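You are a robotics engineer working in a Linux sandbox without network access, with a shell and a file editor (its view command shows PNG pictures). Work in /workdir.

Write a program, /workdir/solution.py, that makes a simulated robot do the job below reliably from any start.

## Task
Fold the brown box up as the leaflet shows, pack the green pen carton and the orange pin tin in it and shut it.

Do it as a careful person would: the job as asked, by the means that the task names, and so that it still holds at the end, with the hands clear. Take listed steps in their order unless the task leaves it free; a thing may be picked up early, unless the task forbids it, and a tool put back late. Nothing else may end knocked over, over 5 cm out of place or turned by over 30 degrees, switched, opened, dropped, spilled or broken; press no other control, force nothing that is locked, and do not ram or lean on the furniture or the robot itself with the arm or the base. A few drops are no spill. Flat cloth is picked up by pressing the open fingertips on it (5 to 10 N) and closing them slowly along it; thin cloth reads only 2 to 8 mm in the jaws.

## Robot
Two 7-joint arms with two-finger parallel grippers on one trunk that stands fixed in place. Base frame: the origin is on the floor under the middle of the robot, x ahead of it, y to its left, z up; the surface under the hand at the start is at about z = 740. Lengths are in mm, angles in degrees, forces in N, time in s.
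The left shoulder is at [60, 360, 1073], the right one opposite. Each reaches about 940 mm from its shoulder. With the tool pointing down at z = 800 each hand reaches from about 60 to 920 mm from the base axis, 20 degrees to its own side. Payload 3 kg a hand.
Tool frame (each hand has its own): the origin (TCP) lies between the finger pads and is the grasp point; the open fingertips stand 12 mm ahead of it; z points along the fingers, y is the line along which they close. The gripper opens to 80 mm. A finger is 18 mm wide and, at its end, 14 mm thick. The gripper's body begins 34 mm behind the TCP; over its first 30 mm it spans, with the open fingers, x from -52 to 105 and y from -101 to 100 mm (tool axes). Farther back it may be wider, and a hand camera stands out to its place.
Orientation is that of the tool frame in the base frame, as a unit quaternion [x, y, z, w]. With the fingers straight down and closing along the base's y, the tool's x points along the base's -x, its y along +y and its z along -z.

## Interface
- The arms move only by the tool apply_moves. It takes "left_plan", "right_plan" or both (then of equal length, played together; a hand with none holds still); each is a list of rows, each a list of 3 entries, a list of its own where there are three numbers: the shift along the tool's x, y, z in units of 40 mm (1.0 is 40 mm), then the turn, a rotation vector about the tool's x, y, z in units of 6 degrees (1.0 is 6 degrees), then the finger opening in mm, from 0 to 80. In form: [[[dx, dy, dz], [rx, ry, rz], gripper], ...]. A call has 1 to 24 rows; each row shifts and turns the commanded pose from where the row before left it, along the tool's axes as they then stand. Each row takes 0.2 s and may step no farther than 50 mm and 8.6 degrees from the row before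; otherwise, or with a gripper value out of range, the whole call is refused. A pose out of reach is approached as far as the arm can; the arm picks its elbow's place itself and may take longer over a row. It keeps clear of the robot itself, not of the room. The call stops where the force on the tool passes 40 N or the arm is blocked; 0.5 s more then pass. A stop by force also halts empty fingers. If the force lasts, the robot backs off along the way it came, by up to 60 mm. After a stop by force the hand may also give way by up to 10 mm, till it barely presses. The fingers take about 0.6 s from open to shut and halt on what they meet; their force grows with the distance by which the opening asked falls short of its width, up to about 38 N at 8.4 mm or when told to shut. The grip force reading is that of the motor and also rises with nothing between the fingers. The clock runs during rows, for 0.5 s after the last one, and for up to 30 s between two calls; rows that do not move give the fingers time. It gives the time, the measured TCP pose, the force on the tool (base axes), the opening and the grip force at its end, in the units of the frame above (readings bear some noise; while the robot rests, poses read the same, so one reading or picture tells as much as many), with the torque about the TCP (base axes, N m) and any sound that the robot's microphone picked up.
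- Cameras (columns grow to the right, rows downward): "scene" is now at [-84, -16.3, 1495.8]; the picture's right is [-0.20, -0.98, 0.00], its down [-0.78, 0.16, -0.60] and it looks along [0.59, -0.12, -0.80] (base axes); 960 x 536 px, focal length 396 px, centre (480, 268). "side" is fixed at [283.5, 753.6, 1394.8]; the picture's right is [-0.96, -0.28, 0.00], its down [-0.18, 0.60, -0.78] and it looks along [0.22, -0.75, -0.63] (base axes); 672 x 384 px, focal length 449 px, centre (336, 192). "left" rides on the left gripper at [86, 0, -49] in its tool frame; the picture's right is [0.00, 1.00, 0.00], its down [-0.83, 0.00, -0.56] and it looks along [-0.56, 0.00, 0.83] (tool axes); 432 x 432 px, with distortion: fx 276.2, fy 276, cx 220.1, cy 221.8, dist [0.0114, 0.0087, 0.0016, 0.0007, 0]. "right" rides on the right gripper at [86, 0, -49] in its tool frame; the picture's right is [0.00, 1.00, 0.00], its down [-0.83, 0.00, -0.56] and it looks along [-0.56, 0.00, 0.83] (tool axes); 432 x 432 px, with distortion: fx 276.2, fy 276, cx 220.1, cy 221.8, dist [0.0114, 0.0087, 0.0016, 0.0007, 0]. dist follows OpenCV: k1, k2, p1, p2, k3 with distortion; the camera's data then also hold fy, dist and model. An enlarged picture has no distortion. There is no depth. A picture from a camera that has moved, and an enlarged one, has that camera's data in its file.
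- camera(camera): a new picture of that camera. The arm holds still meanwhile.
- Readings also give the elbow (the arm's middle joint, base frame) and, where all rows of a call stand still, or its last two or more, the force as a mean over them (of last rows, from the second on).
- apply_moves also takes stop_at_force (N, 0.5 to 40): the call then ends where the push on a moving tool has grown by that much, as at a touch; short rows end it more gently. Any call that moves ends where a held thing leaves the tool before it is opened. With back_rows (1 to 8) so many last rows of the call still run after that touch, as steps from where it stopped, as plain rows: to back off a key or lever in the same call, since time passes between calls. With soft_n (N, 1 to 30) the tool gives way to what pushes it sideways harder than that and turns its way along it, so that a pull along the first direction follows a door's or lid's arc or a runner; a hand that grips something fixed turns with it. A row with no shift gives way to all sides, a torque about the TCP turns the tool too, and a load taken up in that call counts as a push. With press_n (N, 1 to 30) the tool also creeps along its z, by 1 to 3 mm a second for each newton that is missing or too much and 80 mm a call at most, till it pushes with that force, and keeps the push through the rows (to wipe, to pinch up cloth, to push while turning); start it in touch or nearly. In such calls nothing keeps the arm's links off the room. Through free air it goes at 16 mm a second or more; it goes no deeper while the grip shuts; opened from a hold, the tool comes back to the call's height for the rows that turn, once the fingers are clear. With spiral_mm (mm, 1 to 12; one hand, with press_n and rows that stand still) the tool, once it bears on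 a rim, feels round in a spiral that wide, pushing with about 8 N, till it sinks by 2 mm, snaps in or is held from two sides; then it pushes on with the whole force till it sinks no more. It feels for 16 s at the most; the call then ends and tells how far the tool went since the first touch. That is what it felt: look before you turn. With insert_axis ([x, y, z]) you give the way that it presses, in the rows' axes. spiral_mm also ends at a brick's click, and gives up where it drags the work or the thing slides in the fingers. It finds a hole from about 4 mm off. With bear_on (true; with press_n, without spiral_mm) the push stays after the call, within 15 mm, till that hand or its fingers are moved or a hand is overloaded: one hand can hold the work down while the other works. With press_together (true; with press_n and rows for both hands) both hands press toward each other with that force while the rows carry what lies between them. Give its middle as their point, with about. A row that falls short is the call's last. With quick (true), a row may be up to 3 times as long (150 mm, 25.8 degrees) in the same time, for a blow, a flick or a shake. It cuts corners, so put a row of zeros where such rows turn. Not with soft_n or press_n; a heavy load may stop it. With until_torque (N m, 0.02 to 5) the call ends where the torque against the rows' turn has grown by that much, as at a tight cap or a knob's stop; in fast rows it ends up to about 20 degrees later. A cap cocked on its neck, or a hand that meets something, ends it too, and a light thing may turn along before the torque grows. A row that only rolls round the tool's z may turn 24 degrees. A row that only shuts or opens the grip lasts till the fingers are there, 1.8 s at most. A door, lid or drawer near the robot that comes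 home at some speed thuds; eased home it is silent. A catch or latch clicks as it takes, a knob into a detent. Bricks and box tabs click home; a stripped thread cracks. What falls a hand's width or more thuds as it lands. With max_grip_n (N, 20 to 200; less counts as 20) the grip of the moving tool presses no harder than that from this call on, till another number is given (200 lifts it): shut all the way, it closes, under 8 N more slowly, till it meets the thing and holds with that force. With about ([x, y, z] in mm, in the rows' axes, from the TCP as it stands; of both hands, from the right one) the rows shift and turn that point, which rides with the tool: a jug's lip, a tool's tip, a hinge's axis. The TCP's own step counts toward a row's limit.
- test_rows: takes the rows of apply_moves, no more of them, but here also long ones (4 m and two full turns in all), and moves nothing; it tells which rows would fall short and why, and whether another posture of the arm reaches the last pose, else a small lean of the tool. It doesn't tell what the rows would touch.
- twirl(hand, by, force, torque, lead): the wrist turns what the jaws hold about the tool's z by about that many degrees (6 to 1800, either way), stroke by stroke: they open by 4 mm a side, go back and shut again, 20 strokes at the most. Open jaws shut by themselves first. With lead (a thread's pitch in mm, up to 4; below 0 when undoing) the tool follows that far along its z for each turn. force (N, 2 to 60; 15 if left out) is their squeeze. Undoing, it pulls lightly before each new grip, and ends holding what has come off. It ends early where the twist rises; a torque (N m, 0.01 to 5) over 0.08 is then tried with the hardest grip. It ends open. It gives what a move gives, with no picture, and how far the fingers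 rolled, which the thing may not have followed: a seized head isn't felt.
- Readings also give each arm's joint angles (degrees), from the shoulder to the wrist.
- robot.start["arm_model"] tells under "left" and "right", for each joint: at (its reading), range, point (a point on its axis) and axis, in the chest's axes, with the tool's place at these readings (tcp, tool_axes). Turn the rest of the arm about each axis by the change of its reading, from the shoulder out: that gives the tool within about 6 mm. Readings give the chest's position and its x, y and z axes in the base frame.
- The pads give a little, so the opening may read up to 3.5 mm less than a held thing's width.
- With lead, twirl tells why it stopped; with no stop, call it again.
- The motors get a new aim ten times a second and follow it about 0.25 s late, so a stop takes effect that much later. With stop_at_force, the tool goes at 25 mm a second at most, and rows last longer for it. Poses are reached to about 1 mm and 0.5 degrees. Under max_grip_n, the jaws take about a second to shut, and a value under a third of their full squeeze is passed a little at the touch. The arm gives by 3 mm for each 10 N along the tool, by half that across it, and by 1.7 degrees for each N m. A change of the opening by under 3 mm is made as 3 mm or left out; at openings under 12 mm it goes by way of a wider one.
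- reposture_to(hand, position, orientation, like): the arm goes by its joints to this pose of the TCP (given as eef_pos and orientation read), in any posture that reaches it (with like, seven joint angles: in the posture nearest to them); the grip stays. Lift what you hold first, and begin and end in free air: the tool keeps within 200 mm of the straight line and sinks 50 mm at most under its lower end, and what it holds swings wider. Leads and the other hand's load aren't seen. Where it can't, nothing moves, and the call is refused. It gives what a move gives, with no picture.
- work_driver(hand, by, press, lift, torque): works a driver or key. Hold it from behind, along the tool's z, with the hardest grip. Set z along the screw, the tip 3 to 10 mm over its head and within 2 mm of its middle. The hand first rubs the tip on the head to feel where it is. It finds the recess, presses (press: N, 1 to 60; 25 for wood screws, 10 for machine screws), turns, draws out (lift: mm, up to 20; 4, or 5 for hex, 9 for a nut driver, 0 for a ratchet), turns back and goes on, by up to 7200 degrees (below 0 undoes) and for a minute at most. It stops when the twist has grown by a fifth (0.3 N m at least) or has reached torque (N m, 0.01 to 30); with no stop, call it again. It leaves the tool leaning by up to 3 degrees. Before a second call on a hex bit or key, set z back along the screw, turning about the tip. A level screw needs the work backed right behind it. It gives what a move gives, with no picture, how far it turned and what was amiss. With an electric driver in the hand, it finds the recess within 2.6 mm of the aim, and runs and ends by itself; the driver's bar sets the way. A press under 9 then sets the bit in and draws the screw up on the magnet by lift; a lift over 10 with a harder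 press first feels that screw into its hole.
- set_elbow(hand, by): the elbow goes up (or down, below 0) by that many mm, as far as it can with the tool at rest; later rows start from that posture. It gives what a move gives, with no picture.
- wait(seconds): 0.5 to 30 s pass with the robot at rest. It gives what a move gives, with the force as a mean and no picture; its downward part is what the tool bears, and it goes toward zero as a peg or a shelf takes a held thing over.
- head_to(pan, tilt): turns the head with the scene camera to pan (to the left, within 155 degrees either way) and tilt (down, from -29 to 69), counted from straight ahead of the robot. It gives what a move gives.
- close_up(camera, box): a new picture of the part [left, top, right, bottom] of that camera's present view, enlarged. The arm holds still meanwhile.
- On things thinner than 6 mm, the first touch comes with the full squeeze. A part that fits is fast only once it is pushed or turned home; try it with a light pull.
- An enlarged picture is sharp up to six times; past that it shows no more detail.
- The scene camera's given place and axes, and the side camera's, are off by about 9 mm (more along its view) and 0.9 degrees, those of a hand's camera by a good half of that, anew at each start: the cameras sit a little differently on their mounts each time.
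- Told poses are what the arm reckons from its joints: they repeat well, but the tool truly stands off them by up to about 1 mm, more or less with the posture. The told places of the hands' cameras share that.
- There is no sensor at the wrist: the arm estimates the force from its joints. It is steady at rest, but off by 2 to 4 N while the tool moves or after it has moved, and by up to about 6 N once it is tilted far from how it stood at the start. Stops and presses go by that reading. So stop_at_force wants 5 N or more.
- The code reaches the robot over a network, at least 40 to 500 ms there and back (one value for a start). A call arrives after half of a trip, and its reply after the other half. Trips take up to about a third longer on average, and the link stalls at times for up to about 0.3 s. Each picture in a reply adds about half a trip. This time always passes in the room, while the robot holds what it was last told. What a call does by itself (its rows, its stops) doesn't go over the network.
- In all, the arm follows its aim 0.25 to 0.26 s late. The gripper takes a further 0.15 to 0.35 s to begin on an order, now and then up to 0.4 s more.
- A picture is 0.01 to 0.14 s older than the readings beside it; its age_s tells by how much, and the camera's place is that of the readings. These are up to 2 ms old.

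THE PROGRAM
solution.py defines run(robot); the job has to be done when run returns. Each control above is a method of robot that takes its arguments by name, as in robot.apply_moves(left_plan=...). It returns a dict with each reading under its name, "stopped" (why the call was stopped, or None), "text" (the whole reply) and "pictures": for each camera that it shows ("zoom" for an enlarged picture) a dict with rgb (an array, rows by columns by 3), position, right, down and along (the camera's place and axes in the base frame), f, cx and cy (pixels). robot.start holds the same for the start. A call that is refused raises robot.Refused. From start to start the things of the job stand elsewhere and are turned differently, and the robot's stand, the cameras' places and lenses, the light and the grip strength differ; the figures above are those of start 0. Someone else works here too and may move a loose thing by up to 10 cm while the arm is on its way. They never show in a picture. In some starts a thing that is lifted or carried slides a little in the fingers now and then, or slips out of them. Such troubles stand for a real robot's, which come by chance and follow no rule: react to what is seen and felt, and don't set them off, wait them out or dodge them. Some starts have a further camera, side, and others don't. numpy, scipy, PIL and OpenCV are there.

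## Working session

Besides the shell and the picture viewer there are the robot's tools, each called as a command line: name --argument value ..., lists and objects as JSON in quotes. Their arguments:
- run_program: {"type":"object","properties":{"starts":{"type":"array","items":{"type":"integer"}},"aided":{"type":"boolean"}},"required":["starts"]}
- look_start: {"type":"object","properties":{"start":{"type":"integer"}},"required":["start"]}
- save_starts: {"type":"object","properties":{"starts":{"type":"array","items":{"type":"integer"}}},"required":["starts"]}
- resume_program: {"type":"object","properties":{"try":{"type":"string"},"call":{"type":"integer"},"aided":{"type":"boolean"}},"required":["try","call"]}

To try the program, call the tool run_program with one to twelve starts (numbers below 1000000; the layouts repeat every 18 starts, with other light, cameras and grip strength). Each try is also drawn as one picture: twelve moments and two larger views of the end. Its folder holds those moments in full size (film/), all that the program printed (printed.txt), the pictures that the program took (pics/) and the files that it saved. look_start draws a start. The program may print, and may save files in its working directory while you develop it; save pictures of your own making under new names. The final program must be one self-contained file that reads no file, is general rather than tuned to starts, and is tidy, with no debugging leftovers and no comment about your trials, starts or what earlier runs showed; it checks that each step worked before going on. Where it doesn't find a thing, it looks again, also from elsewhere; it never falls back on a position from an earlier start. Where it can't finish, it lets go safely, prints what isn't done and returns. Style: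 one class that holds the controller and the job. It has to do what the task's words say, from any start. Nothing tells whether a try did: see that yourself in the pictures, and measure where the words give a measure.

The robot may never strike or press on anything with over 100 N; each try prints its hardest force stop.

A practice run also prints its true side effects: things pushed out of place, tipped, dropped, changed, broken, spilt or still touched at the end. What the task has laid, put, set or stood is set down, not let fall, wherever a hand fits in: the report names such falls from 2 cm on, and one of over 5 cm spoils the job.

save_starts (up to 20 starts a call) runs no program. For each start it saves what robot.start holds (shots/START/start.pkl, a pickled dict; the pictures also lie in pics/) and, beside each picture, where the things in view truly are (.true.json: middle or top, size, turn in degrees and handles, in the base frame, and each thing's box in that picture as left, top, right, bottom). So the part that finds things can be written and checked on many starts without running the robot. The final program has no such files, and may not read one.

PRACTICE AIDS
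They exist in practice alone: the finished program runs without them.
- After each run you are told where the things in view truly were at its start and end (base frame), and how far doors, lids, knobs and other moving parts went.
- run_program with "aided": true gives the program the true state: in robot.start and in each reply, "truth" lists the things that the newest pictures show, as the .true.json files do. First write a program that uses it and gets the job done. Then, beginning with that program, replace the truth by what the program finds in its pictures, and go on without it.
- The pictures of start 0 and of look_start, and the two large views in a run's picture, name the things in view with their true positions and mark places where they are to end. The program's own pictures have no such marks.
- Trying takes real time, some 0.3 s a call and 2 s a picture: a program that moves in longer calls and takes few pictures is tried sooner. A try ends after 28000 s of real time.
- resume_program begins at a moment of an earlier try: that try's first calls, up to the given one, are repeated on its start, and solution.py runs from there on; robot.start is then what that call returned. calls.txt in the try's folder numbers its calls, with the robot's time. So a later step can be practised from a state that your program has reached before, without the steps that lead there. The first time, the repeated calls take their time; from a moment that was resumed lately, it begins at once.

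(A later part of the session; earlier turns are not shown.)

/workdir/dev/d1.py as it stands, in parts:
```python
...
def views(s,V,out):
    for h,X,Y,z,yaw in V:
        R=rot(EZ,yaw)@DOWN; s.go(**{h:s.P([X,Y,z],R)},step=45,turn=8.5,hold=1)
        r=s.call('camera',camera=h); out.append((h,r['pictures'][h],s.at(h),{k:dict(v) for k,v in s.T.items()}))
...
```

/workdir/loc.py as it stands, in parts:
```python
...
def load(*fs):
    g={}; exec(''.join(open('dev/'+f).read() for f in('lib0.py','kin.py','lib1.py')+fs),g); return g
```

```bash
cd /workdir; cat sim.py loc.py; cat mont.py; cat dev/r6.py dev/r7.py dev/r8.py
```

```text
"""Own rough model of the blank and two floating hands, for designing motions."""
import numpy as np, mujoco, cv2
from scipy.spatial.transform import Rotation as Rot
from scipy.spatial import ConvexHull
exec(open('/workdir/dev/lib0.py').read().split('class Dev')[0]); exec(open('/workdir/dev/kin.py').read())
def rect(x0,x1,y0,y1): return [(x0,y0),(x1,y0),(x1,y1),(x0,y1)]
PAN={'floor':(None,None,None,0,[rect(-91.5,91.5,-73,81.5),rect(-91.5,91.5,-81.5,-77.5),rect(-32.5,32.5,-77.5,-73),rect(69,91.5,-77.5,-73),rect(-91.5,-69,-77.5,-73)]),
 'front wall':('floor',(0,-81.5),(-1,0),186,[rect(-93,93,-136.6,-81.5)]),
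 'wall top':('front wall',(0,-136.6),(-1,0),178,[rect(-89,89,-143.4,-136.6)]),
 'inner wall':('wall top',(0,-143.4),(-1,0),174,[rect(-87,87,-196.3,-143.4),rect(34,68,-199.3,-196.3),rect(-68,-34,-199.3,-196.3)]),
 'back wall':('floor',(0,81.5),(1,0),183,[rect(-91.5,91.5,81.5,136.6)]),
 'lid':('back wall',(0,136.6),(1,0),174,[rect(-87,87,136.6,289.7)]),
 'lid flap':('lid',(0,289.7),(1,0),164,[[(-82,289.7),(82,289.7),(70.5,335.5),(-70.5,335.5)]])}
for n,g in(('left',-1),('right',1)):
    PAN[n+' side']=('floor',(g*91.5,0),(0,-g),157,[rect(g*91.5,g*146.7,-78.3,78.3)])
    for m,k in(('front',-1),('back',1)):
        PAN[f'{n} {m} ear']=(n+' side',(g*120,k*78.3),(k,0),70,[[(g*x,k*y) for x,y in[(94.5,78.3),(145,78.3),(145,117),(135,137),(94.5,137)]]])
    PAN[n+' lid wing']=('lid',(g*87,200),(0,-g),139,[[(g*x,y) for x,y in[(87,142),(100,145),(112,152),(123,164),(130,178),(134.5,193),(134.5,263),(87,281)]]])
def boxv(x0,x1,y0,y1,z0,z1): return [(x,y,z) for x in(x0,x1) for y in(y0,y1) for z in(z0,z1)]
HAND={'body':boxv(-21,21,-100,100,-34,-35)+boxv(-32,32,-101,101,-60,-100),'blk':boxv(-52,-30,-15,15,-44,-95),
 'cam':[(89,y,-41.5) for y in(-13,13)]+[(105,y,-61) for y in(-13,13)]+[(68,y,-56) for y in(-13,13)]+[(84,y,-76) for y in(-13,13)],
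 'wrist':[(44*np.cos(a),44*np.sin(a),z) for a in np.arange(8)*np.pi/4 for z in(-100,-230)]}
FING={'tip':boxv(-8.75,8.75,0,14.5,-5,12.3),'shank':boxv(-8.75,8.75,1.5,14.5,-5,-5.1)+boxv(-10.5,10.5,4,26,-33,-34)}
class Refused(Exception): pass
class Local:
    Refused=Refused
    def __init__(s,x=500,y=80,yaw=0,mu=.5,muf=1.15,mut=.4,k=4.0,angles=None,kin=True,goods=((402,-390,144),(562,-385,0)),latch=True):
        s.meshes={}; s.kin=kin; s.latch=latch
        def geom(name,V,**a):
            V=np.array(V,float)/1000; V=V[ConvexHull(V).vertices]; s.meshes[name]=V
            lo,hi=V.min(0),V.max(0); at=' '.join(f'{k}="{v}"' for k,v in a.items())
            if len(V)==8 and all(np.all((np.abs(V[:,i]-lo[i])<1e-9)|(np.abs(V[:,i]-hi[i])<1e-9)) for i in range(3)):
                return f'<geom name="{name}" type="box" pos="{" ".join(map(str,(lo+hi)/2))}" size="{" ".join(map(str,(hi-lo)/2))}" {at}/>'
            assets.append(f'<mesh name="{name}" vertex="{" ".join(map(str,V.ravel()))}"/>'); return f'<geom name="{name}" type="mesh" mesh="{name}" {at}/>'
        assets=[]
        def body(n):
            par,pv,ax,L,polys=PAN[n]
            t=f'<body name="{n}"'+(f' pos="{x/1000} {y/1000} .7415" euler="0 0 {yaw}"><freejoint/>' if par is None else f'><joint name="{n}" pos="{pv[0]/1000} {pv[1]/1000} 0" axis="{ax[0]} {ax[1]} 0" range="-100 172" stiffness="{k*L/1000}" damping="{k*L/1000*.03}" armature="2e-5" frictionloss="1e-5" solreffriction=".002 1" solimpfriction=".9999 .9999 .001"/>')
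            for i,p in enumerate(polys): t+=geom(f'{n}:{i}',[(a,b,z) for a,b in p for z in(-1.5,1.5)],density=165,friction=f'{mu} 0 0')
            return t+''.join(body(c) for c in PAN if PAN[c][0]==n)+'</body>'
        w=body('floor'); act=''; eq=''
        s.cmd={'left':pose([533,156,980],DOWN),'right':pose([535,-237,1013],DOWN)}
        s.j={'left':np.array([16.2,1.2,7.1,131.6,-.1,47.1,23.7]),'right':np.array([9.1,-5.6,5.3,134.3,.7,51.3,14.])}
        for h in HANDS:
            w+=f'<body name="{h}" gravcomp="1" pos="{" ".join(map(str,s.cmd[h][:3,3]/1000))}" quat="0 0 1 0"><freejoint name="{h}"/><inertial pos="0 0 0" mass="3" diaginertia=".03 .03 .03"/>'
            for n,V in HAND.items(): w+=geom(f'{h}/{n}',V,friction=f'{muf} 0 0')
            for f,g in(('p',1),('m',-1)):
                w+=f'<body gravcomp="1"><joint name="{h}{f}" type="slide" axis="0 {g} 0" range="0 .04" damping="150" armature="1"/>'
                for n,V in FING.items(): w+=geom(f'{h}/{n}{f}',np.array(V)*[1,g,1],mass=.02,friction=f'{muf} 0 0',contype=2 if h=='left' else 4,conaffinity=5 if h=='left' else 3)
                w+='</body>'; act+=f'<position joint="{h}{f}" kp="9000" forcerange="-35 35"/>'
            w+='</body>'; eq+=f'<joint joint1="{h}p" joint2="{h}m" solref=".004 1"/>'
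        for (n,V,m),(gx,gy,ga) in zip((('green pen carton',boxv(-70,70,-21,21,-9,9),.04),('orange pin tin',[(27*np.cos(a),27*np.sin(a),z) for a in np.arange(16)*np.pi/8 for z in(-9,9)],.04)),goods):
            w+=f'<body name="{n}" pos="{gx/1000} {gy/1000} .749" euler="0 0 {ga}"><freejoint/>'+geom(n,V,mass=m,friction='.5 0 0')+'</body>'
        xml=f'<mujoco><option timestep=".001" integrator="implicitfast" cone="elliptic" impratio="10"/><default><geom solref=".004 1" solimp=".95 .99 .001"/></default><asset>{"".join(assets)}</asset><worldbody><geom name="table" type="plane" size="2 2 .1" pos="0 0 .74" friction="{mut} 0 0"/>{w}</worldbody><actuator>{act}</actuator><equality>{eq}</equality></mujoco>'
        s.m=m=mujoco.MjModel.from_xml_string(xml); s.d=d=mujoco.MjData(m)
        s.names=[n for n in PAN if n!='floor']; s.qa=np.array([m.joint(n).qposadr[0] for n in s.names]); s.da=np.array([m.joint(n).dofadr[0] for n in s.names]); s.k0=np.array([m.joint(n).stiffness[0] for n in s.names])
        s.ja=np.array([m.joint(n).id for n in s.names]); s.amax=np.array([(angles or {}).get(n,0)/.62+6 for n in s.names])
        for n,a in (angles or {}).items(): d.qpos[m.joint(n).qposadr[0]]=np.radians(a); m.qpos_spring[m.joint(n).qposadr[0]]=np.radians(a)/1.113
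        s.grip={h:80. for h in HANDS}; s.aim=dict(s.cmd); s.F={h:np.zeros(3) for h in HANDS}
        for h in HANDS: d.qpos[m.joint(h+'p').qposadr[0]]=d.qpos[m.joint(h+'m').qposadr[0]]=.04
        s.hb={h:(m.body(h).id,m.joint(h).qposadr[0],m.joint(h).dofadr[0]) for h in HANDS}
        s.gb={n:m.geom(n).bodyid[0] for n in s.meshes}; s.hull={n:ConvexHull(V) for n,V in s.meshes.items()}
        s.frames=[]; s.touch={}; s.minclear=(999,); s.warn=set(); s.clicked=False
        mujoco.mj_forward(m,d); s.run(.1); s.start=s.read()
    def at(s,h):
        q=s.d.qpos[s.hb[h][1]:][:7]; return pose(q[:3]*1000,Rot.from_quat(q[[4,5,6,3]]).as_matrix())
    def run(s,T,to=None,stop=None):
        m,d=s.m,s.d; n=int(round(T/.004)); A=dict(s.aim); to=to or {}
        W={h:Rot.from_matrix(A[h][:3,:3].T@to[h][:3,:3]).as_rotvec() if h in to else np.zeros(3) for h in HANDS}
        Q={h:Rot.from_matrix(A[h][:3,:3]).as_quat()[[3,0,1,2]] for h in HANDS}; e=np.zeros(3); f6=np.zeros(6)
        for i in range(n):
            u=(i+1)/n
            for k,h in enumerate(HANDS):
                b,qa,va=s.hb[h]; p=A[h][:3,3]+(to[h][:3,3]-A[h][:3,3])*u if h in to else A[h][:3,3]
                v=(to[h][:3,3]-A[h][:3,3])/1000/T if h in to else 0
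                q=Q[h].copy(); mujoco.mju_quatIntegrate(q,W[h],u); mujoco.mju_subQuat(e,q,d.qpos[qa+3:qa+7])
                F=2600*(p/1000-d.qpos[qa:qa+3]); s.F[h]=-F
                d.qfrc_applied[va:va+3]=F+150*(v-d.qvel[va:va+3]); d.qfrc_applied[va+3:va+6]=34*e+1.8*(W[h]/T-d.qvel[va+3:va+6])
                d.ctrl[2*k:2*k+2]+=np.clip(s.grip[h]/2000-d.ctrl[2*k],-.0003,.0003) if d.time>0 else .04
            mujoco.mj_step(m,d,4)
            a=np.degrees(d.qpos[s.qa]); r=np.degrees(m.qpos_spring[s.qa])
            for bound,tau in((8+.5*np.abs(a),.1),(5.3+.44*np.abs(a),3.)): r+=(np.clip(r,a-bound,a+bound)-r)*.004/tau
            s.amax=np.maximum(s.amax,np.abs(a)); kk=s.k0*16/np.maximum(16,8+.5*s.amax)*(1+.0015*s.amax); m.jnt_stiffness[s.ja]=kk; m.dof_damping[s.da]=kk*.03
            m.qpos_spring[s.qa]=np.radians(r); m.dof_frictionloss[s.da]=kk*np.radians(np.abs(r))*.113+1e-5
            if s.latch and not s.clicked and np.all(np.abs(a[:3]-90)<[5,11,12]) and abs(a[:3].sum()-270)<2:
                s.clicked=True; s.heard='heard: click, click'
            if s.clicked:
                m.qpos_spring[s.qa[:3]]=np.pi/2
                m.jnt_stiffness[s.ja[:3]]=5; m.dof_damping[s.da[:3]]=.05
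            if i%10==0:
                for c in range(d.ncon):
                    g=sorted(m.geom(x).name for x in d.contact[c].geom); t=[x for x in g if '/' in x]
                    if t and(len(t)==2 or 'tip' not in t[0]):
                        mujoco.mj_contactForce(m,d,c,f6); key=' x '.join(x.split(':')[0] for x in g); s.touch[key]=max(s.touch.get(key,0),round(float(f6[0]),1))
            if any(np.linalg.norm(s.F[h]-(stop[1][h] if stop else 0))>(stop[0] if stop else 40) for h in to):
                for h in HANDS: s.aim[h]=s.cmd[h]=s.at(h)
                return True
        s.aim.update(to)
    def read(s,stopped=None):
        d,m=s.d,s.m; r={'t':d.time,'stopped':stopped,'text':(stopped or '')+s.heard,'pictures':{}}
        s.heard=''
        for h in HANDS:
            T=s.at(h); r.update({h+'_eef_pos':T[:3,3].round(1).tolist(),h+'_orientation':Rot.from_matrix(T[:3,:3]).as_quat().tolist(),h+'_contact_force':s.F[h].round(1).tolist(),h+'_opening':round(2000*d.qpos[m.joint(h+'p').qposadr[0]],1),h+'_gripper_force':round(-d.actuator_force[0 if h=='left' else 2],1),h+'_joint angles':s.j[h].round(1).tolist()})
        r['truth']=[]
        for n,b in(('brown box','floor'),('green pen carton',)*2,('orange pin tin',)*2):
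            R=d.body(b).xmat.reshape(3,3); r['truth'].append(dict(name=n,centre=(d.body(b).xpos*1000).round().tolist(),yaw=round(np.degrees(np.arctan2(R[1,0],R[0,0]))),tilt=round(np.degrees(np.arccos(min(1,R[2,2]))))))
        r['truth']+=[dict(name='brown box '+n,now=round(float(np.degrees(d.qpos[a])),1)) for n,a in zip(s.names,s.qa)]
        return r
    def track(s):
        if not s.kin: return
        for h in HANDS:
            s.j[h],ok=ik(h,s.cmd[h],s.j[h],8)
            if not ok: s.warn.add(h+' out of reach')
            mg=np.minimum(s.j[h]-LIM[:,0],LIM[:,1]-s.j[h])
            if mg.min()<4: s.warn.add(f'{h} joint {mg.argmin()+1} at limit')
        s.minclear=min(s.minclear,clear(s.j['left'],s.j['right']))
    def apply_moves(s,left_plan=None,right_plan=None,stop_at_force=None,**k):
        P={h:p for h,p in(('left',left_plan),('right',right_plan)) if p}; stop=(stop_at_force,dict(s.F)) if stop_at_force else None
        for i in range(len(next(iter(P.values())))):
            T=.2
            for h,p in P.items():
                sh,tu,g=p[i]; sh=np.array(sh)*40; assert np.linalg.norm(sh)<=50 and np.linalg.norm(tu)*6<=(24 if abs(tu[0])+abs(tu[1])+np.abs(sh).sum()<1e-3 else 8.6) and 0<=g<=80
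                s.cmd[h]=s.cmd[h]@pose(sh,Rot.from_rotvec(np.array(tu)*6,degrees=True).as_matrix()); s.grip[h]=g
                if stop: T=max(T,np.linalg.norm(sh)/25)
            s.track()
            if s.run(T,{h:s.cmd[h] for h in P},stop): s.run(.5); return s.read('stopped: force')
            if s.film and int(s.d.time/s.film)>len(s.frames)-s.f0: s.snap()
        s.run(.7); return s.read()
    film=0; f0=0; heard=''
    def wait(s,seconds): s.run(seconds); return s.read()
    def reposture_to(s,hand,position,orientation,like=None):
        T=pose(position,Rot.from_quat(orientation).as_matrix()); s.cmd[hand]=T; s.run(2.5,{hand:T}); s.run(.5)
        s.j[hand]=ik(hand,T,like if like is not None else s.j[hand])[0]; return s.read()
    def report(s):
        if s.touch or s.warn or s.minclear[0]<15: print('      touches',s.touch,s.warn or '','clear %.0f'%s.minclear[0],*s.minclear[1:])
        s.touch={}; s.warn=set(); s.minclear=(999,)
    def snap(s,tag=''):
        d=s.d; fl=d.body('floor'); R=fl.xmat.reshape(3,3); B=pose(fl.xpos*1000,rot(EZ,np.degrees(np.arctan2(R[1,0],R[0,0])))); tris=[]
        for n,V in s.meshes.items():
            if 'wrist' in n: continue
            b=s.gb[n]; Rb=d.xmat[b].reshape(3,3); Wd=(V@Rb.T*1000+d.xpos[b]*1000-B[:3,3])@B[:3,:3]; H=s.hull[n]
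            col=(200,150,150) if n.startswith('left/') else (150,150,210) if n.startswith('right/') else (60,140,40) if 'green' in n else (30,120,240) if 'orange' in n else (60,170,210) if 'ear' in n or 'wing' in n else (100,150,190)
            N=H.equations[:,:3]@Rb.T@B[:3,:3]
            for t,nn in zip(H.simplices,N): tris.append((Wd[t],nn,col,'/' in n))
        s.frames.append((f'{d.time:.1f} {tag}',tris))
def draw(frames,file,views=((-125,35),),centre=(0,0,50),scale=.8,size=(330,250),cols=4):
    ims=[]
    for tag,tris in frames:
        for az,el in views:
            e=np.array([np.cos(np.radians(az))*np.cos(np.radians(el)),np.sin(np.radians(az))*np.cos(np.radians(el)),np.sin(np.radians(el))]); r=np.cross(EZ,e); r/=np.linalg.norm(r); u=np.cross(e,r)
            im=np.full((size[1],size[0],3),255,np.uint8); zb=np.full(im.shape[:2],-1e9); yy,xx=np.mgrid[:size[1],:size[0]]; hand=np.zeros_like(im); hz=zb.copy()
            for V,n,col,ish in tris:
                if n@e<.01: continue
                V=V-centre; P=np.c_[V@r*scale+size[0]/2,size[1]/2-V@u*scale]; mk=np.zeros(zb.shape,np.uint8); cv2.fillConvexPoly(mk,(P*8).astype(np.int32),1,shift=3); mk=mk>0
                z=np.clip((n@V[0]-(n@r)*(xx[mk]-size[0]/2)/scale-(n@u)*(size[1]/2-yy[mk])/scale)/(n@e),(V@e).min(),(V@e).max())
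                Z,I=(hz,hand) if ish else (zb,im); w=z>Z[mk]; Z[yy[mk][w],xx[mk][w]]=z[w]; I[yy[mk][w],xx[mk][w]]=np.array(col)*(.65+.35*n@np.array([-.35,-.55,.75]))
            f=hz>zb; im[f]=(im[f]*.35+hand[f]*.65); cv2.putText(im,tag,(3,12),0,.4,(0,0,0)); im[-1]=0; im[:,-1]=0; ims.append(im)
    ims+=[ims[0]*0]*(-len(ims)%cols)
    cv2.imwrite(file,np.vstack([np.hstack(ims[i:i+cols]) for i in range(0,len(ims),cols)]))
import sim,time,sys
def load(*fs):
    g={}; exec(''.join(open('dev/'+f).read() for f in('lib0.py','kin.py','lib1.py')+fs),g); return g
import sys,glob
from PIL import Image
# mont.py [run] [glob] [cols] [width]
run=sys.argv[1] if len(sys.argv)>1 and sys.argv[1]!='-' else sorted(glob.glob('runs/*'))[-1].split('/')[-1]
pat=sys.argv[2] if len(sys.argv)>2 else 'pics/*.png'
cols=int(sys.argv[3]) if len(sys.argv)>3 else 3
w=int(sys.argv[4]) if len(sys.argv)>4 else 600
fs=[]
for p in pat.split(','): fs+=[f for f in sorted(glob.glob(f'runs/{run}*/{p}')) if '/000_' not in f]
ims=[Image.open(f).convert('RGB') for f in fs]
h=max(int(w*i.height/i.width) for i in ims); h=min(h,int(w*0.7)) if any(i.width>i.height for i in ims) else h
W=Image.new('RGB',(cols*w,h*((len(ims)+cols-1)//cols)))
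for k,i in enumerate(ims):
    i.thumbnail((w,h)) if i.width>w or i.height>h else None
    W.paste(i,((k%cols)*w,(k//cols)*h))
W.save('m0.png'); print([f.split('/')[-1] for f in fs],W.size)
def run(robot):
    s=Job(robot); s.mute=('left back ear',); s.sync()
    def full(tag): print(tag,[s.T[k]['now'] for k in('front wall','wall top','inner wall','left side','right side')],s.r['right_opening'],s.r['right_gripper_force'],s.r['right_contact_force'],s.here('right',True)[0])
    full('start'); s.grip['right']=40
    s.go(right=[s.P([0,-70,70],ALONG),s.P([0,-70,18],ALONG)],step=12)
    for z in(14,11,9,7,5,3.5,2):
        s.go(right=s.P([0,-70,z],ALONG),step=1,hold=2); full('z %.1f'%z)
        if s.r['stopped']: break
    print(s.r['text'][-300:])
    s.hop('right',[0,-60,85],ALONG,60); s.mark('rolled'); s.hop('left',[0,250,150],ALONG,80); s.hop('right',[50,-70,150],ALONG,80); s.call('camera',camera='right'); s.show()
def run(robot):
    s=Job(robot); s.mute=('left front ear','right front ear','front wall','wall top','inner wall','left side','right side'); s.sync()
    elbows(s,dict(left=s.P([45,250,150],ALONG)))
    s.drag(460,0); s.back_ears(); s.flap(); s.wings(); s.mark('7 done')
def run(robot):
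    s=Job(robot); s.mute=('left front ear','right front ear','front wall','wall top','inner wall','left side','right side','left back ear','right back ear'); s.sync()
    s.up('right'); s.flap(); s.wings(); s.mute+=('left lid wing','right lid wing'); s.back_wall(); s.shut()
```

```bash
cd /workdir; ls runs/048_start2 runs/048_start2/pics; python -c "
import pickle,numpy as np
V=pickle.load(open('runs/048_start2/views.pkl','rb'))
for c,p,T,tr in V:
    print(c,{k:(v if k!='rgb' else v.shape) for k,v in p.items()})
for k,v in V[0][3].items(): print(k,v)
"; python mont.py 048_start2 'pics/*.png' 5 380
```

```text
runs/048_start2:
calls.txt
film
film.png
pics
printed.txt
solution.py
views.pkl

runs/048_start2/pics:
000_left.json
000_left.png
000_right.json
000_right.png
000_scene.json
000_scene.png
000_side.json
000_side.png
002_scene.json
002_scene.png
004_right.json
004_right.png
007_right.json
007_right.png
009_right.json
009_right.png
011_right.json
011_right.png
015_left.json
015_left.png
017_left.json
017_left.png
020_left.json
020_left.png
022_left.json
022_left.png
scene {'position': array([ -87.4,   16.7, 1492.2]), 'right': array([ 0.2132, -0.977 ,  0.    ]), 'down': array([-0.8073, -0.1761, -0.5633]), 'along': array([ 0.5503,  0.1201, -0.8263]), 'f': 325.1, 'cx': 480.0, 'cy': 268.0, 'age_s': 0.089, 'rgb': (536, 960, 3)}
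right {'position': array([ 405.9,   38.2, 1060.1]), 'right': array([-0.9513,  0.3082, -0.0012]), 'down': array([0.2538, 0.7854, 0.5647]), 'along': array([ 0.175 ,  0.5369, -0.8254]), 'f': 276.2, 'cx': 220.1, 'cy': 221.8, 'fy': 276.0, 'dist': array([0.0114, 0.0087, 0.0016, 0.0007, 0.    ]), 'model': 'radial', 'age_s': 0.103, 'rgb': (432, 432, 3)}
right {'position': array([466. ,  91.8, 960. ]), 'right': array([-0.9513,  0.3083, -0.0011]), 'down': array([0.2539, 0.7854, 0.5644]), 'along': array([ 0.1749,  0.5366, -0.8255]), 'f': 276.2, 'cx': 220.1, 'cy': 221.8, 'fy': 276.0, 'dist': array([0.0114, 0.0087, 0.0016, 0.0007, 0.    ]), 'model': 'radial', 'age_s': 0.082, 'rgb': (432, 432, 3)}
right {'position': array([ 320.7,  134.1, 1000.4]), 'right': array([-4.547e-01,  8.906e-01,  4.000e-04]), 'down': array([0.7345, 0.3747, 0.5658]), 'along': array([ 0.5038,  0.2576, -0.8245]), 'f': 276.2, 'cx': 220.1, 'cy': 221.8, 'fy': 276.0, 'dist': array([0.0114, 0.0087, 0.0016, 0.0007, 0.    ]), 'model': 'radial', 'age_s': 0.094, 'rgb': (432, 432, 3)}
right {'position': array([ 324.6,  260.3, 1001.3]), 'right': array([ 0.3114,  0.9502, -0.0043]), 'down': array([ 0.7869, -0.2553,  0.5618]), 'along': array([ 0.5328, -0.1783, -0.8272]), 'f': 276.2, 'cx': 220.1, 'cy': 221.8, 'fy': 276.0, 'dist': array([0.0114, 0.0087, 0.0016, 0.0007, 0.    ]), 'model': 'radial', 'age_s': 0.083, 'rgb': (432, 432, 3)}
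left {'position': array([ 563.1,  524.4, 1060.2]), 'right': array([ 0.9501, -0.312 ,  0.0039]), 'down': array([-0.2598, -0.7839,  0.564 ]), 'along': array([-0.173 , -0.5369, -0.8258]), 'f': 276.2, 'cx': 220.1, 'cy': 221.8, 'fy': 276.0, 'dist': array([0.0114, 0.0087, 0.0016, 0.0007, 0.    ]), 'model': 'radial', 'age_s': 0.089, 'rgb': (432, 432, 3)}
left {'position': array([576.2, 435.8, 960.1]), 'right': array([ 0.9503, -0.3113,  0.0011]), 'down': array([-0.258 , -0.7857,  0.5622]), 'along': array([-0.1742, -0.5345, -0.827 ]), 'f': 276.2, 'cx': 220.1, 'cy': 221.8, 'fy': 276.0, 'dist': array([0.0114, 0.0087, 0.0016, 0.0007, 0.    ]), 'model': 'radial', 'age_s': 0.085, 'rgb': (432, 432, 3)}
left {'position': array([437.6, 496.8, 999.8]), 'right': array([ 0.8923,  0.4515, -0.0025]), 'down': array([ 0.3739, -0.7358,  0.5645]), 'along': array([ 0.253 , -0.5047, -0.8254]), 'f': 276.2, 'cx': 220.1, 'cy': 221.8, 'fy': 276.0, 'dist': array([0.0114, 0.0087, 0.0016, 0.0007, 0.    ]), 'model': 'radial', 'age_s': 0.097, 'rgb': (432, 432, 3)}
left {'position': array([ 363.7,  383.2, 1001.1]), 'right': array([3.121e-01, 9.501e-01, 6.000e-04]), 'down': array([ 0.7876, -0.2592,  0.5591]), 'along': array([ 0.5314, -0.174 , -0.8291]), 'f': 276.2, 'cx': 220.1, 'cy': 221.8, 'fy': 276.0, 'dist': array([0.0114, 0.0087, 0.0016, 0.0007, 0.    ]), 'model': 'radial', 'age_s': 0.099, 'rgb': (432, 432, 3)}
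brown box {'name': 'brown box', 'centre': [463.0, 215.0, 741.0], 'size': [183.0, 163.0, 3.0], 'yaw': -18.0, 'tilt': 0, 'foot_top_z': [740.0, 743.0]}
green pen carton {'name': 'green pen carton', 'centre': [331.0, -44.0, 749.0], 'size': [140.0, 42.0, 18.0], 'yaw': -58.0, 'tilt': 0, 'foot_top_z': [740.0, 758.0]}
inside {'name': 'brown box inside', 'top': [464.0, 217.0, 743.0], 'size': [156.0, 126.0], 'yaw': -18.0}
orange pin tin {'name': 'orange pin tin', 'centre': [500.0, -65.0, 749.0], 'size': [54.0, 54.0, 18.0], 'yaw': -158.0, 'tilt': 0, 'foot_top_z': [740.0, 758.0]}
back wall {'name': 'brown box back wall', 'centre': [497.0, 319.0, 741.0], 'moves': 'turns', 'axis': [0.95, -0.31, 0.0], 'pivot': [489.0, 292.0, 741.0], 'now': -0.0, 'shut_open': [90.0, 0.0]}
left back ear {'name': 'brown box left back ear', 'centre': [384.0, 354.0, 741.0], 'handles': [[401.0, 372.0, 741.0]], 'moves': 'turns', 'axis': [0.95, -0.31, 0.0], 'pivot': [374.0, 327.0, 741.0], 'now': 0.0, 'shut_open': [90.0, 0.0]}
left side {'name': 'brown box left side', 'centre': [350.0, 252.0, 741.0], 'moves': 'turns', 'axis': [0.31, 0.95, 0.0], 'pivot': [376.0, 244.0, 741.0], 'now': 0.0, 'shut_open': [90.0, 0.0]}
lid {'name': 'brown box lid', 'centre': [530.0, 418.0, 741.0], 'moves': 'turns', 'axis': [0.95, -0.31, 0.0], 'pivot': [506.0, 345.0, 741.0], 'now': 0.0, 'shut_open': [90.0, 0.0]}
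right back ear {'name': 'brown box right back ear', 'centre': [610.0, 280.0, 741.0], 'handles': [[613.0, 303.0, 741.0]], 'moves': 'turns', 'axis': [0.95, -0.31, 0.0], 'pivot': [601.0, 252.0, 741.0], 'now': 0.0, 'shut_open': [90.0, 0.0]}
right side {'name': 'brown box right side', 'centre': [576.0, 178.0, 741.0], 'moves': 'turns', 'axis': [-0.31, -0.95, 0.0], 'pivot': [550.0, 186.0, 741.0], 'now': 0.0, 'shut_open': [90.0, 0.0]}
left lid wing {'name': 'brown box left lid wing', 'centre': [428.0, 455.0, 741.0], 'handles': [[415.0, 473.0, 741.0]], 'moves': 'turns', 'axis': [0.31, 0.95, 0.0], 'pivot': [447.0, 445.0, 741.0], 'now': 0.0, 'shut_open': [90.0, 0.0]}
front wall {'name': 'brown box front wall', 'centre': [429.0, 111.0, 741.0], 'moves': 'turns', 'axis': [-0.95, 0.31, 0.0], 'pivot': [437.0, 137.0, 741.0], 'now': -0.0, 'shut_open': [90.0, 0.0]}
left front ear {'name': 'brown box left front ear', 'centre': [316.0, 150.0, 741.0], 'handles': [[320.0, 125.0, 741.0]], 'moves': 'turns', 'axis': [-0.95, 0.31, 0.0], 'pivot': [325.0, 178.0, 741.0], 'now': -0.0, 'shut_open': [90.0, 0.0]}
right lid wing {'name': 'brown box right lid wing', 'centre': [634.0, 387.0, 741.0], 'handles': [[655.0, 394.0, 741.0]], 'moves': 'turns', 'axis': [-0.31, -0.95, 0.0], 'pivot': [612.0, 390.0, 741.0], 'now': 0.0, 'shut_open': [90.0, 0.0]}
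wall top {'name': 'brown box wall top', 'centre': [419.0, 82.0, 741.0], 'moves': 'turns', 'axis': [-0.95, 0.31, 0.0], 'pivot': [420.0, 85.0, 741.0], 'now': -0.0, 'shut_open': [90.0, 0.0]}
right front ear {'name': 'brown box right front ear', 'centre': [542.0, 76.0, 741.0], 'handles': [[531.0, 55.0, 741.0]], 'moves': 'turns', 'axis': [-0.95, 0.31, 0.0], 'pivot': [552.0, 103.0, 741.0], 'now': -0.0, 'shut_open': [90.0, 0.0]}
lid flap {'name': 'brown box lid flap', 'centre': [561.0, 512.0, 741.0], 'handles': [[566.0, 527.0, 741.0]], 'moves': 'turns', 'axis': [0.95, -0.31, 0.0], 'pivot': [554.0, 490.0, 741.0], 'now': 0.0, 'shut_open': [90.0, 0.0]}
thumb nut {'name': 'thumb nut', 'centre': [530.0, 750.0, 747.0], 'size': [28.0, 27.0, 14.0], 'yaw': 90.0, 'tilt': 0, 'foot_top_z': [740.0, 754.0]}
die spring {'name': 'die spring', 'centre': [610.0, 750.0, 752.0], 'size': [18.0, 17.0, 24.0], 'yaw': 90.0, 'tilt': 0, 'foot_top_z': [740.0, 764.0]}
['002_scene.png', '004_right.png', '007_right.png', '009_right.png', '011_right.png', '015_left.png', '017_left.png', '020_left.png', '022_left.png'] (1900, 532)
```

```bash
cd /workdir; cat > t_m.py <<'E'
import pickle,numpy as np,cv2,sys
rows=[]
for st in(2,6,9):
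    V=pickle.load(open(f'runs/048_start{st}/views.pkl','rb'))
    rows.append(np.hstack([cv2.resize(p['rgb'],(int(p['rgb'].shape[1]*260/p['rgb'].shape[0]),260),interpolation=cv2.INTER_AREA) for c,p,T,tr in (V[0],V[1],V[2],V[4],V[5],V[6],V[8])]))
cv2.imwrite('m0.png',np.vstack(rows)[...,::-1])
E
python t_m.py
```

```text
(no output)
```

View /workdir/m0.png

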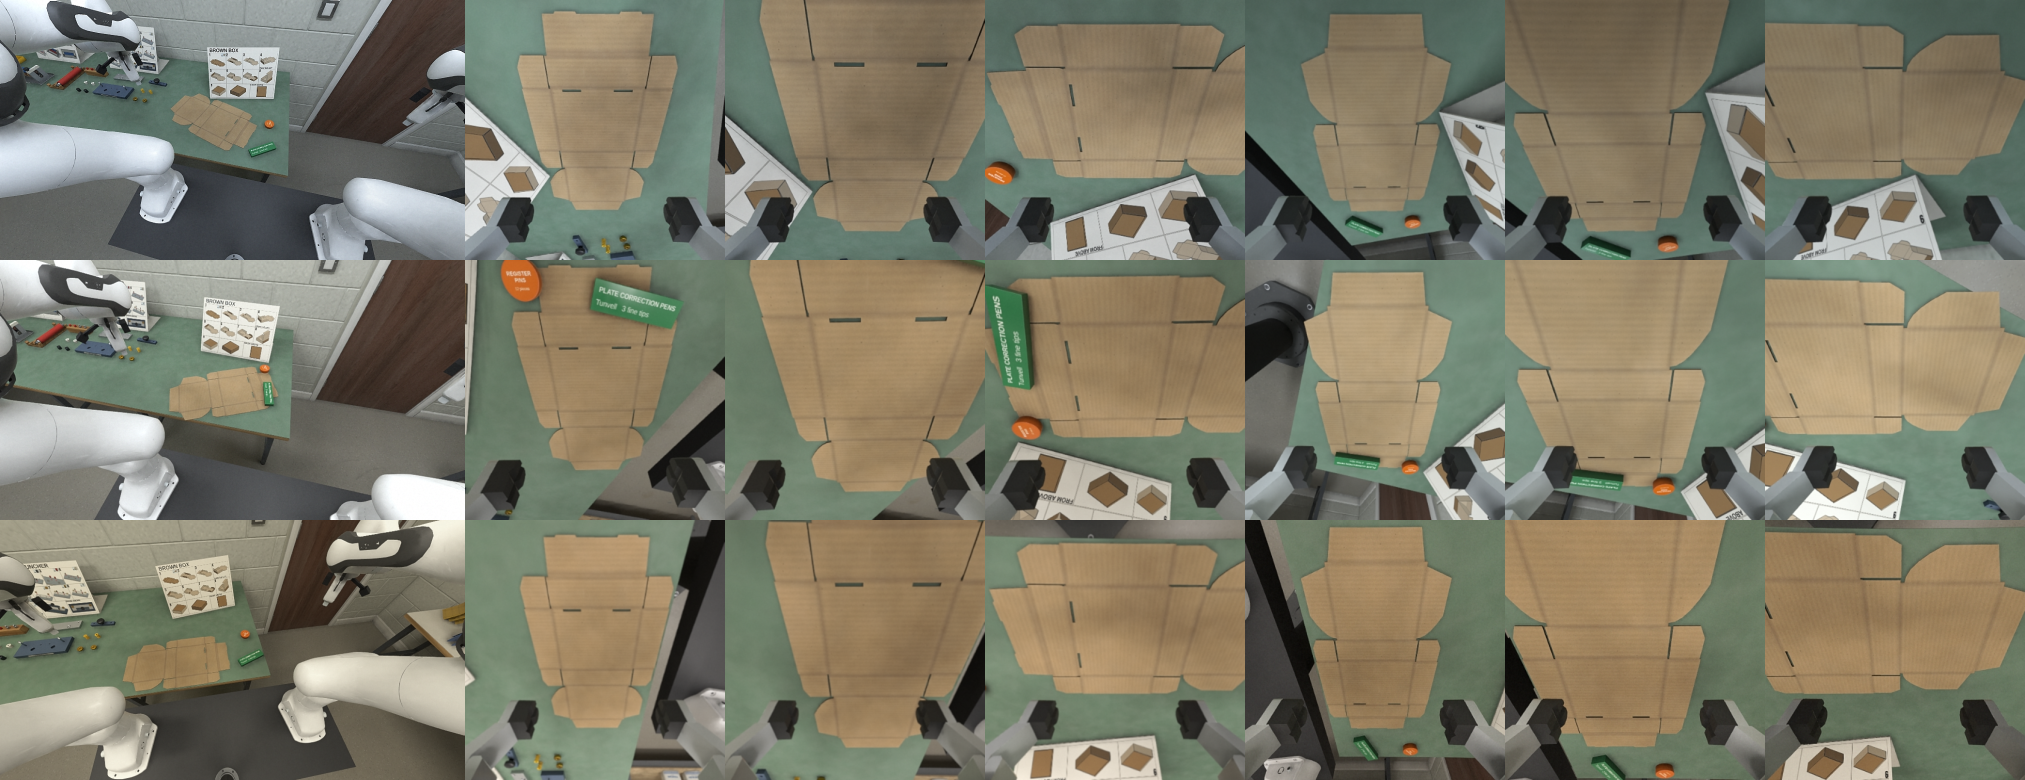

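```bash
cd /workdir; cat t_top.py; python t_top.py; ls -la m0.png m1.png m2.png
```

```text
import json,numpy as np,cv2,pickle,sys
ims=[]
for i in range(18):
    st=pickle.load(open(f'shots/{i}/start.pkl','rb'))
    S=3.0
    Y,X=np.meshgrid(np.arange(900,-420,-S),np.arange(1000,120,-S))
    out=np.zeros(X.shape+(3,),np.uint8)
    for cn in('scene',):
        cam=st['pictures'][cn]; P=np.stack([X,Y,0*X+740],-1)-cam['position']
        z=P@cam['along'];u=P@cam['right']/z*cam['f']+cam['cx'];v=P@cam['down']/z*cam['f']+cam['cy']
        out=cv2.remap(cam['rgb'][...,::-1].copy(),u.astype('f4'),v.astype('f4'),cv2.INTER_LINEAR)
    for y in range(-400,901,200): cv2.line(out,(int((900-y)/S),0),(int((900-y)/S),400),(255,255,255) if y else (0,0,255),1)
    for x in range(200,1000,200): cv2.line(out,(0,int((1000-x)/S)),(500,int((1000-x)/S)),(255,255,255),1)
    cv2.putText(out,str(i),(3,20),0,.7,(0,255,255),2); ims.append(out)
cv2.imwrite('m0.png',np.vstack([np.hstack(ims[i:i+4]) for i in range(0,16,4)]+[np.hstack(ims[16:]+[ims[0]*0]*2)]))
-rw-r--r-- 1 agent agent 3493496 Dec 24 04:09 m0.png
-rw-r--r-- 1 agent agent  179582 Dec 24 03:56 m1.png
-rw-r--r-- 1 agent agent 4109003 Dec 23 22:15 m2.png
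```

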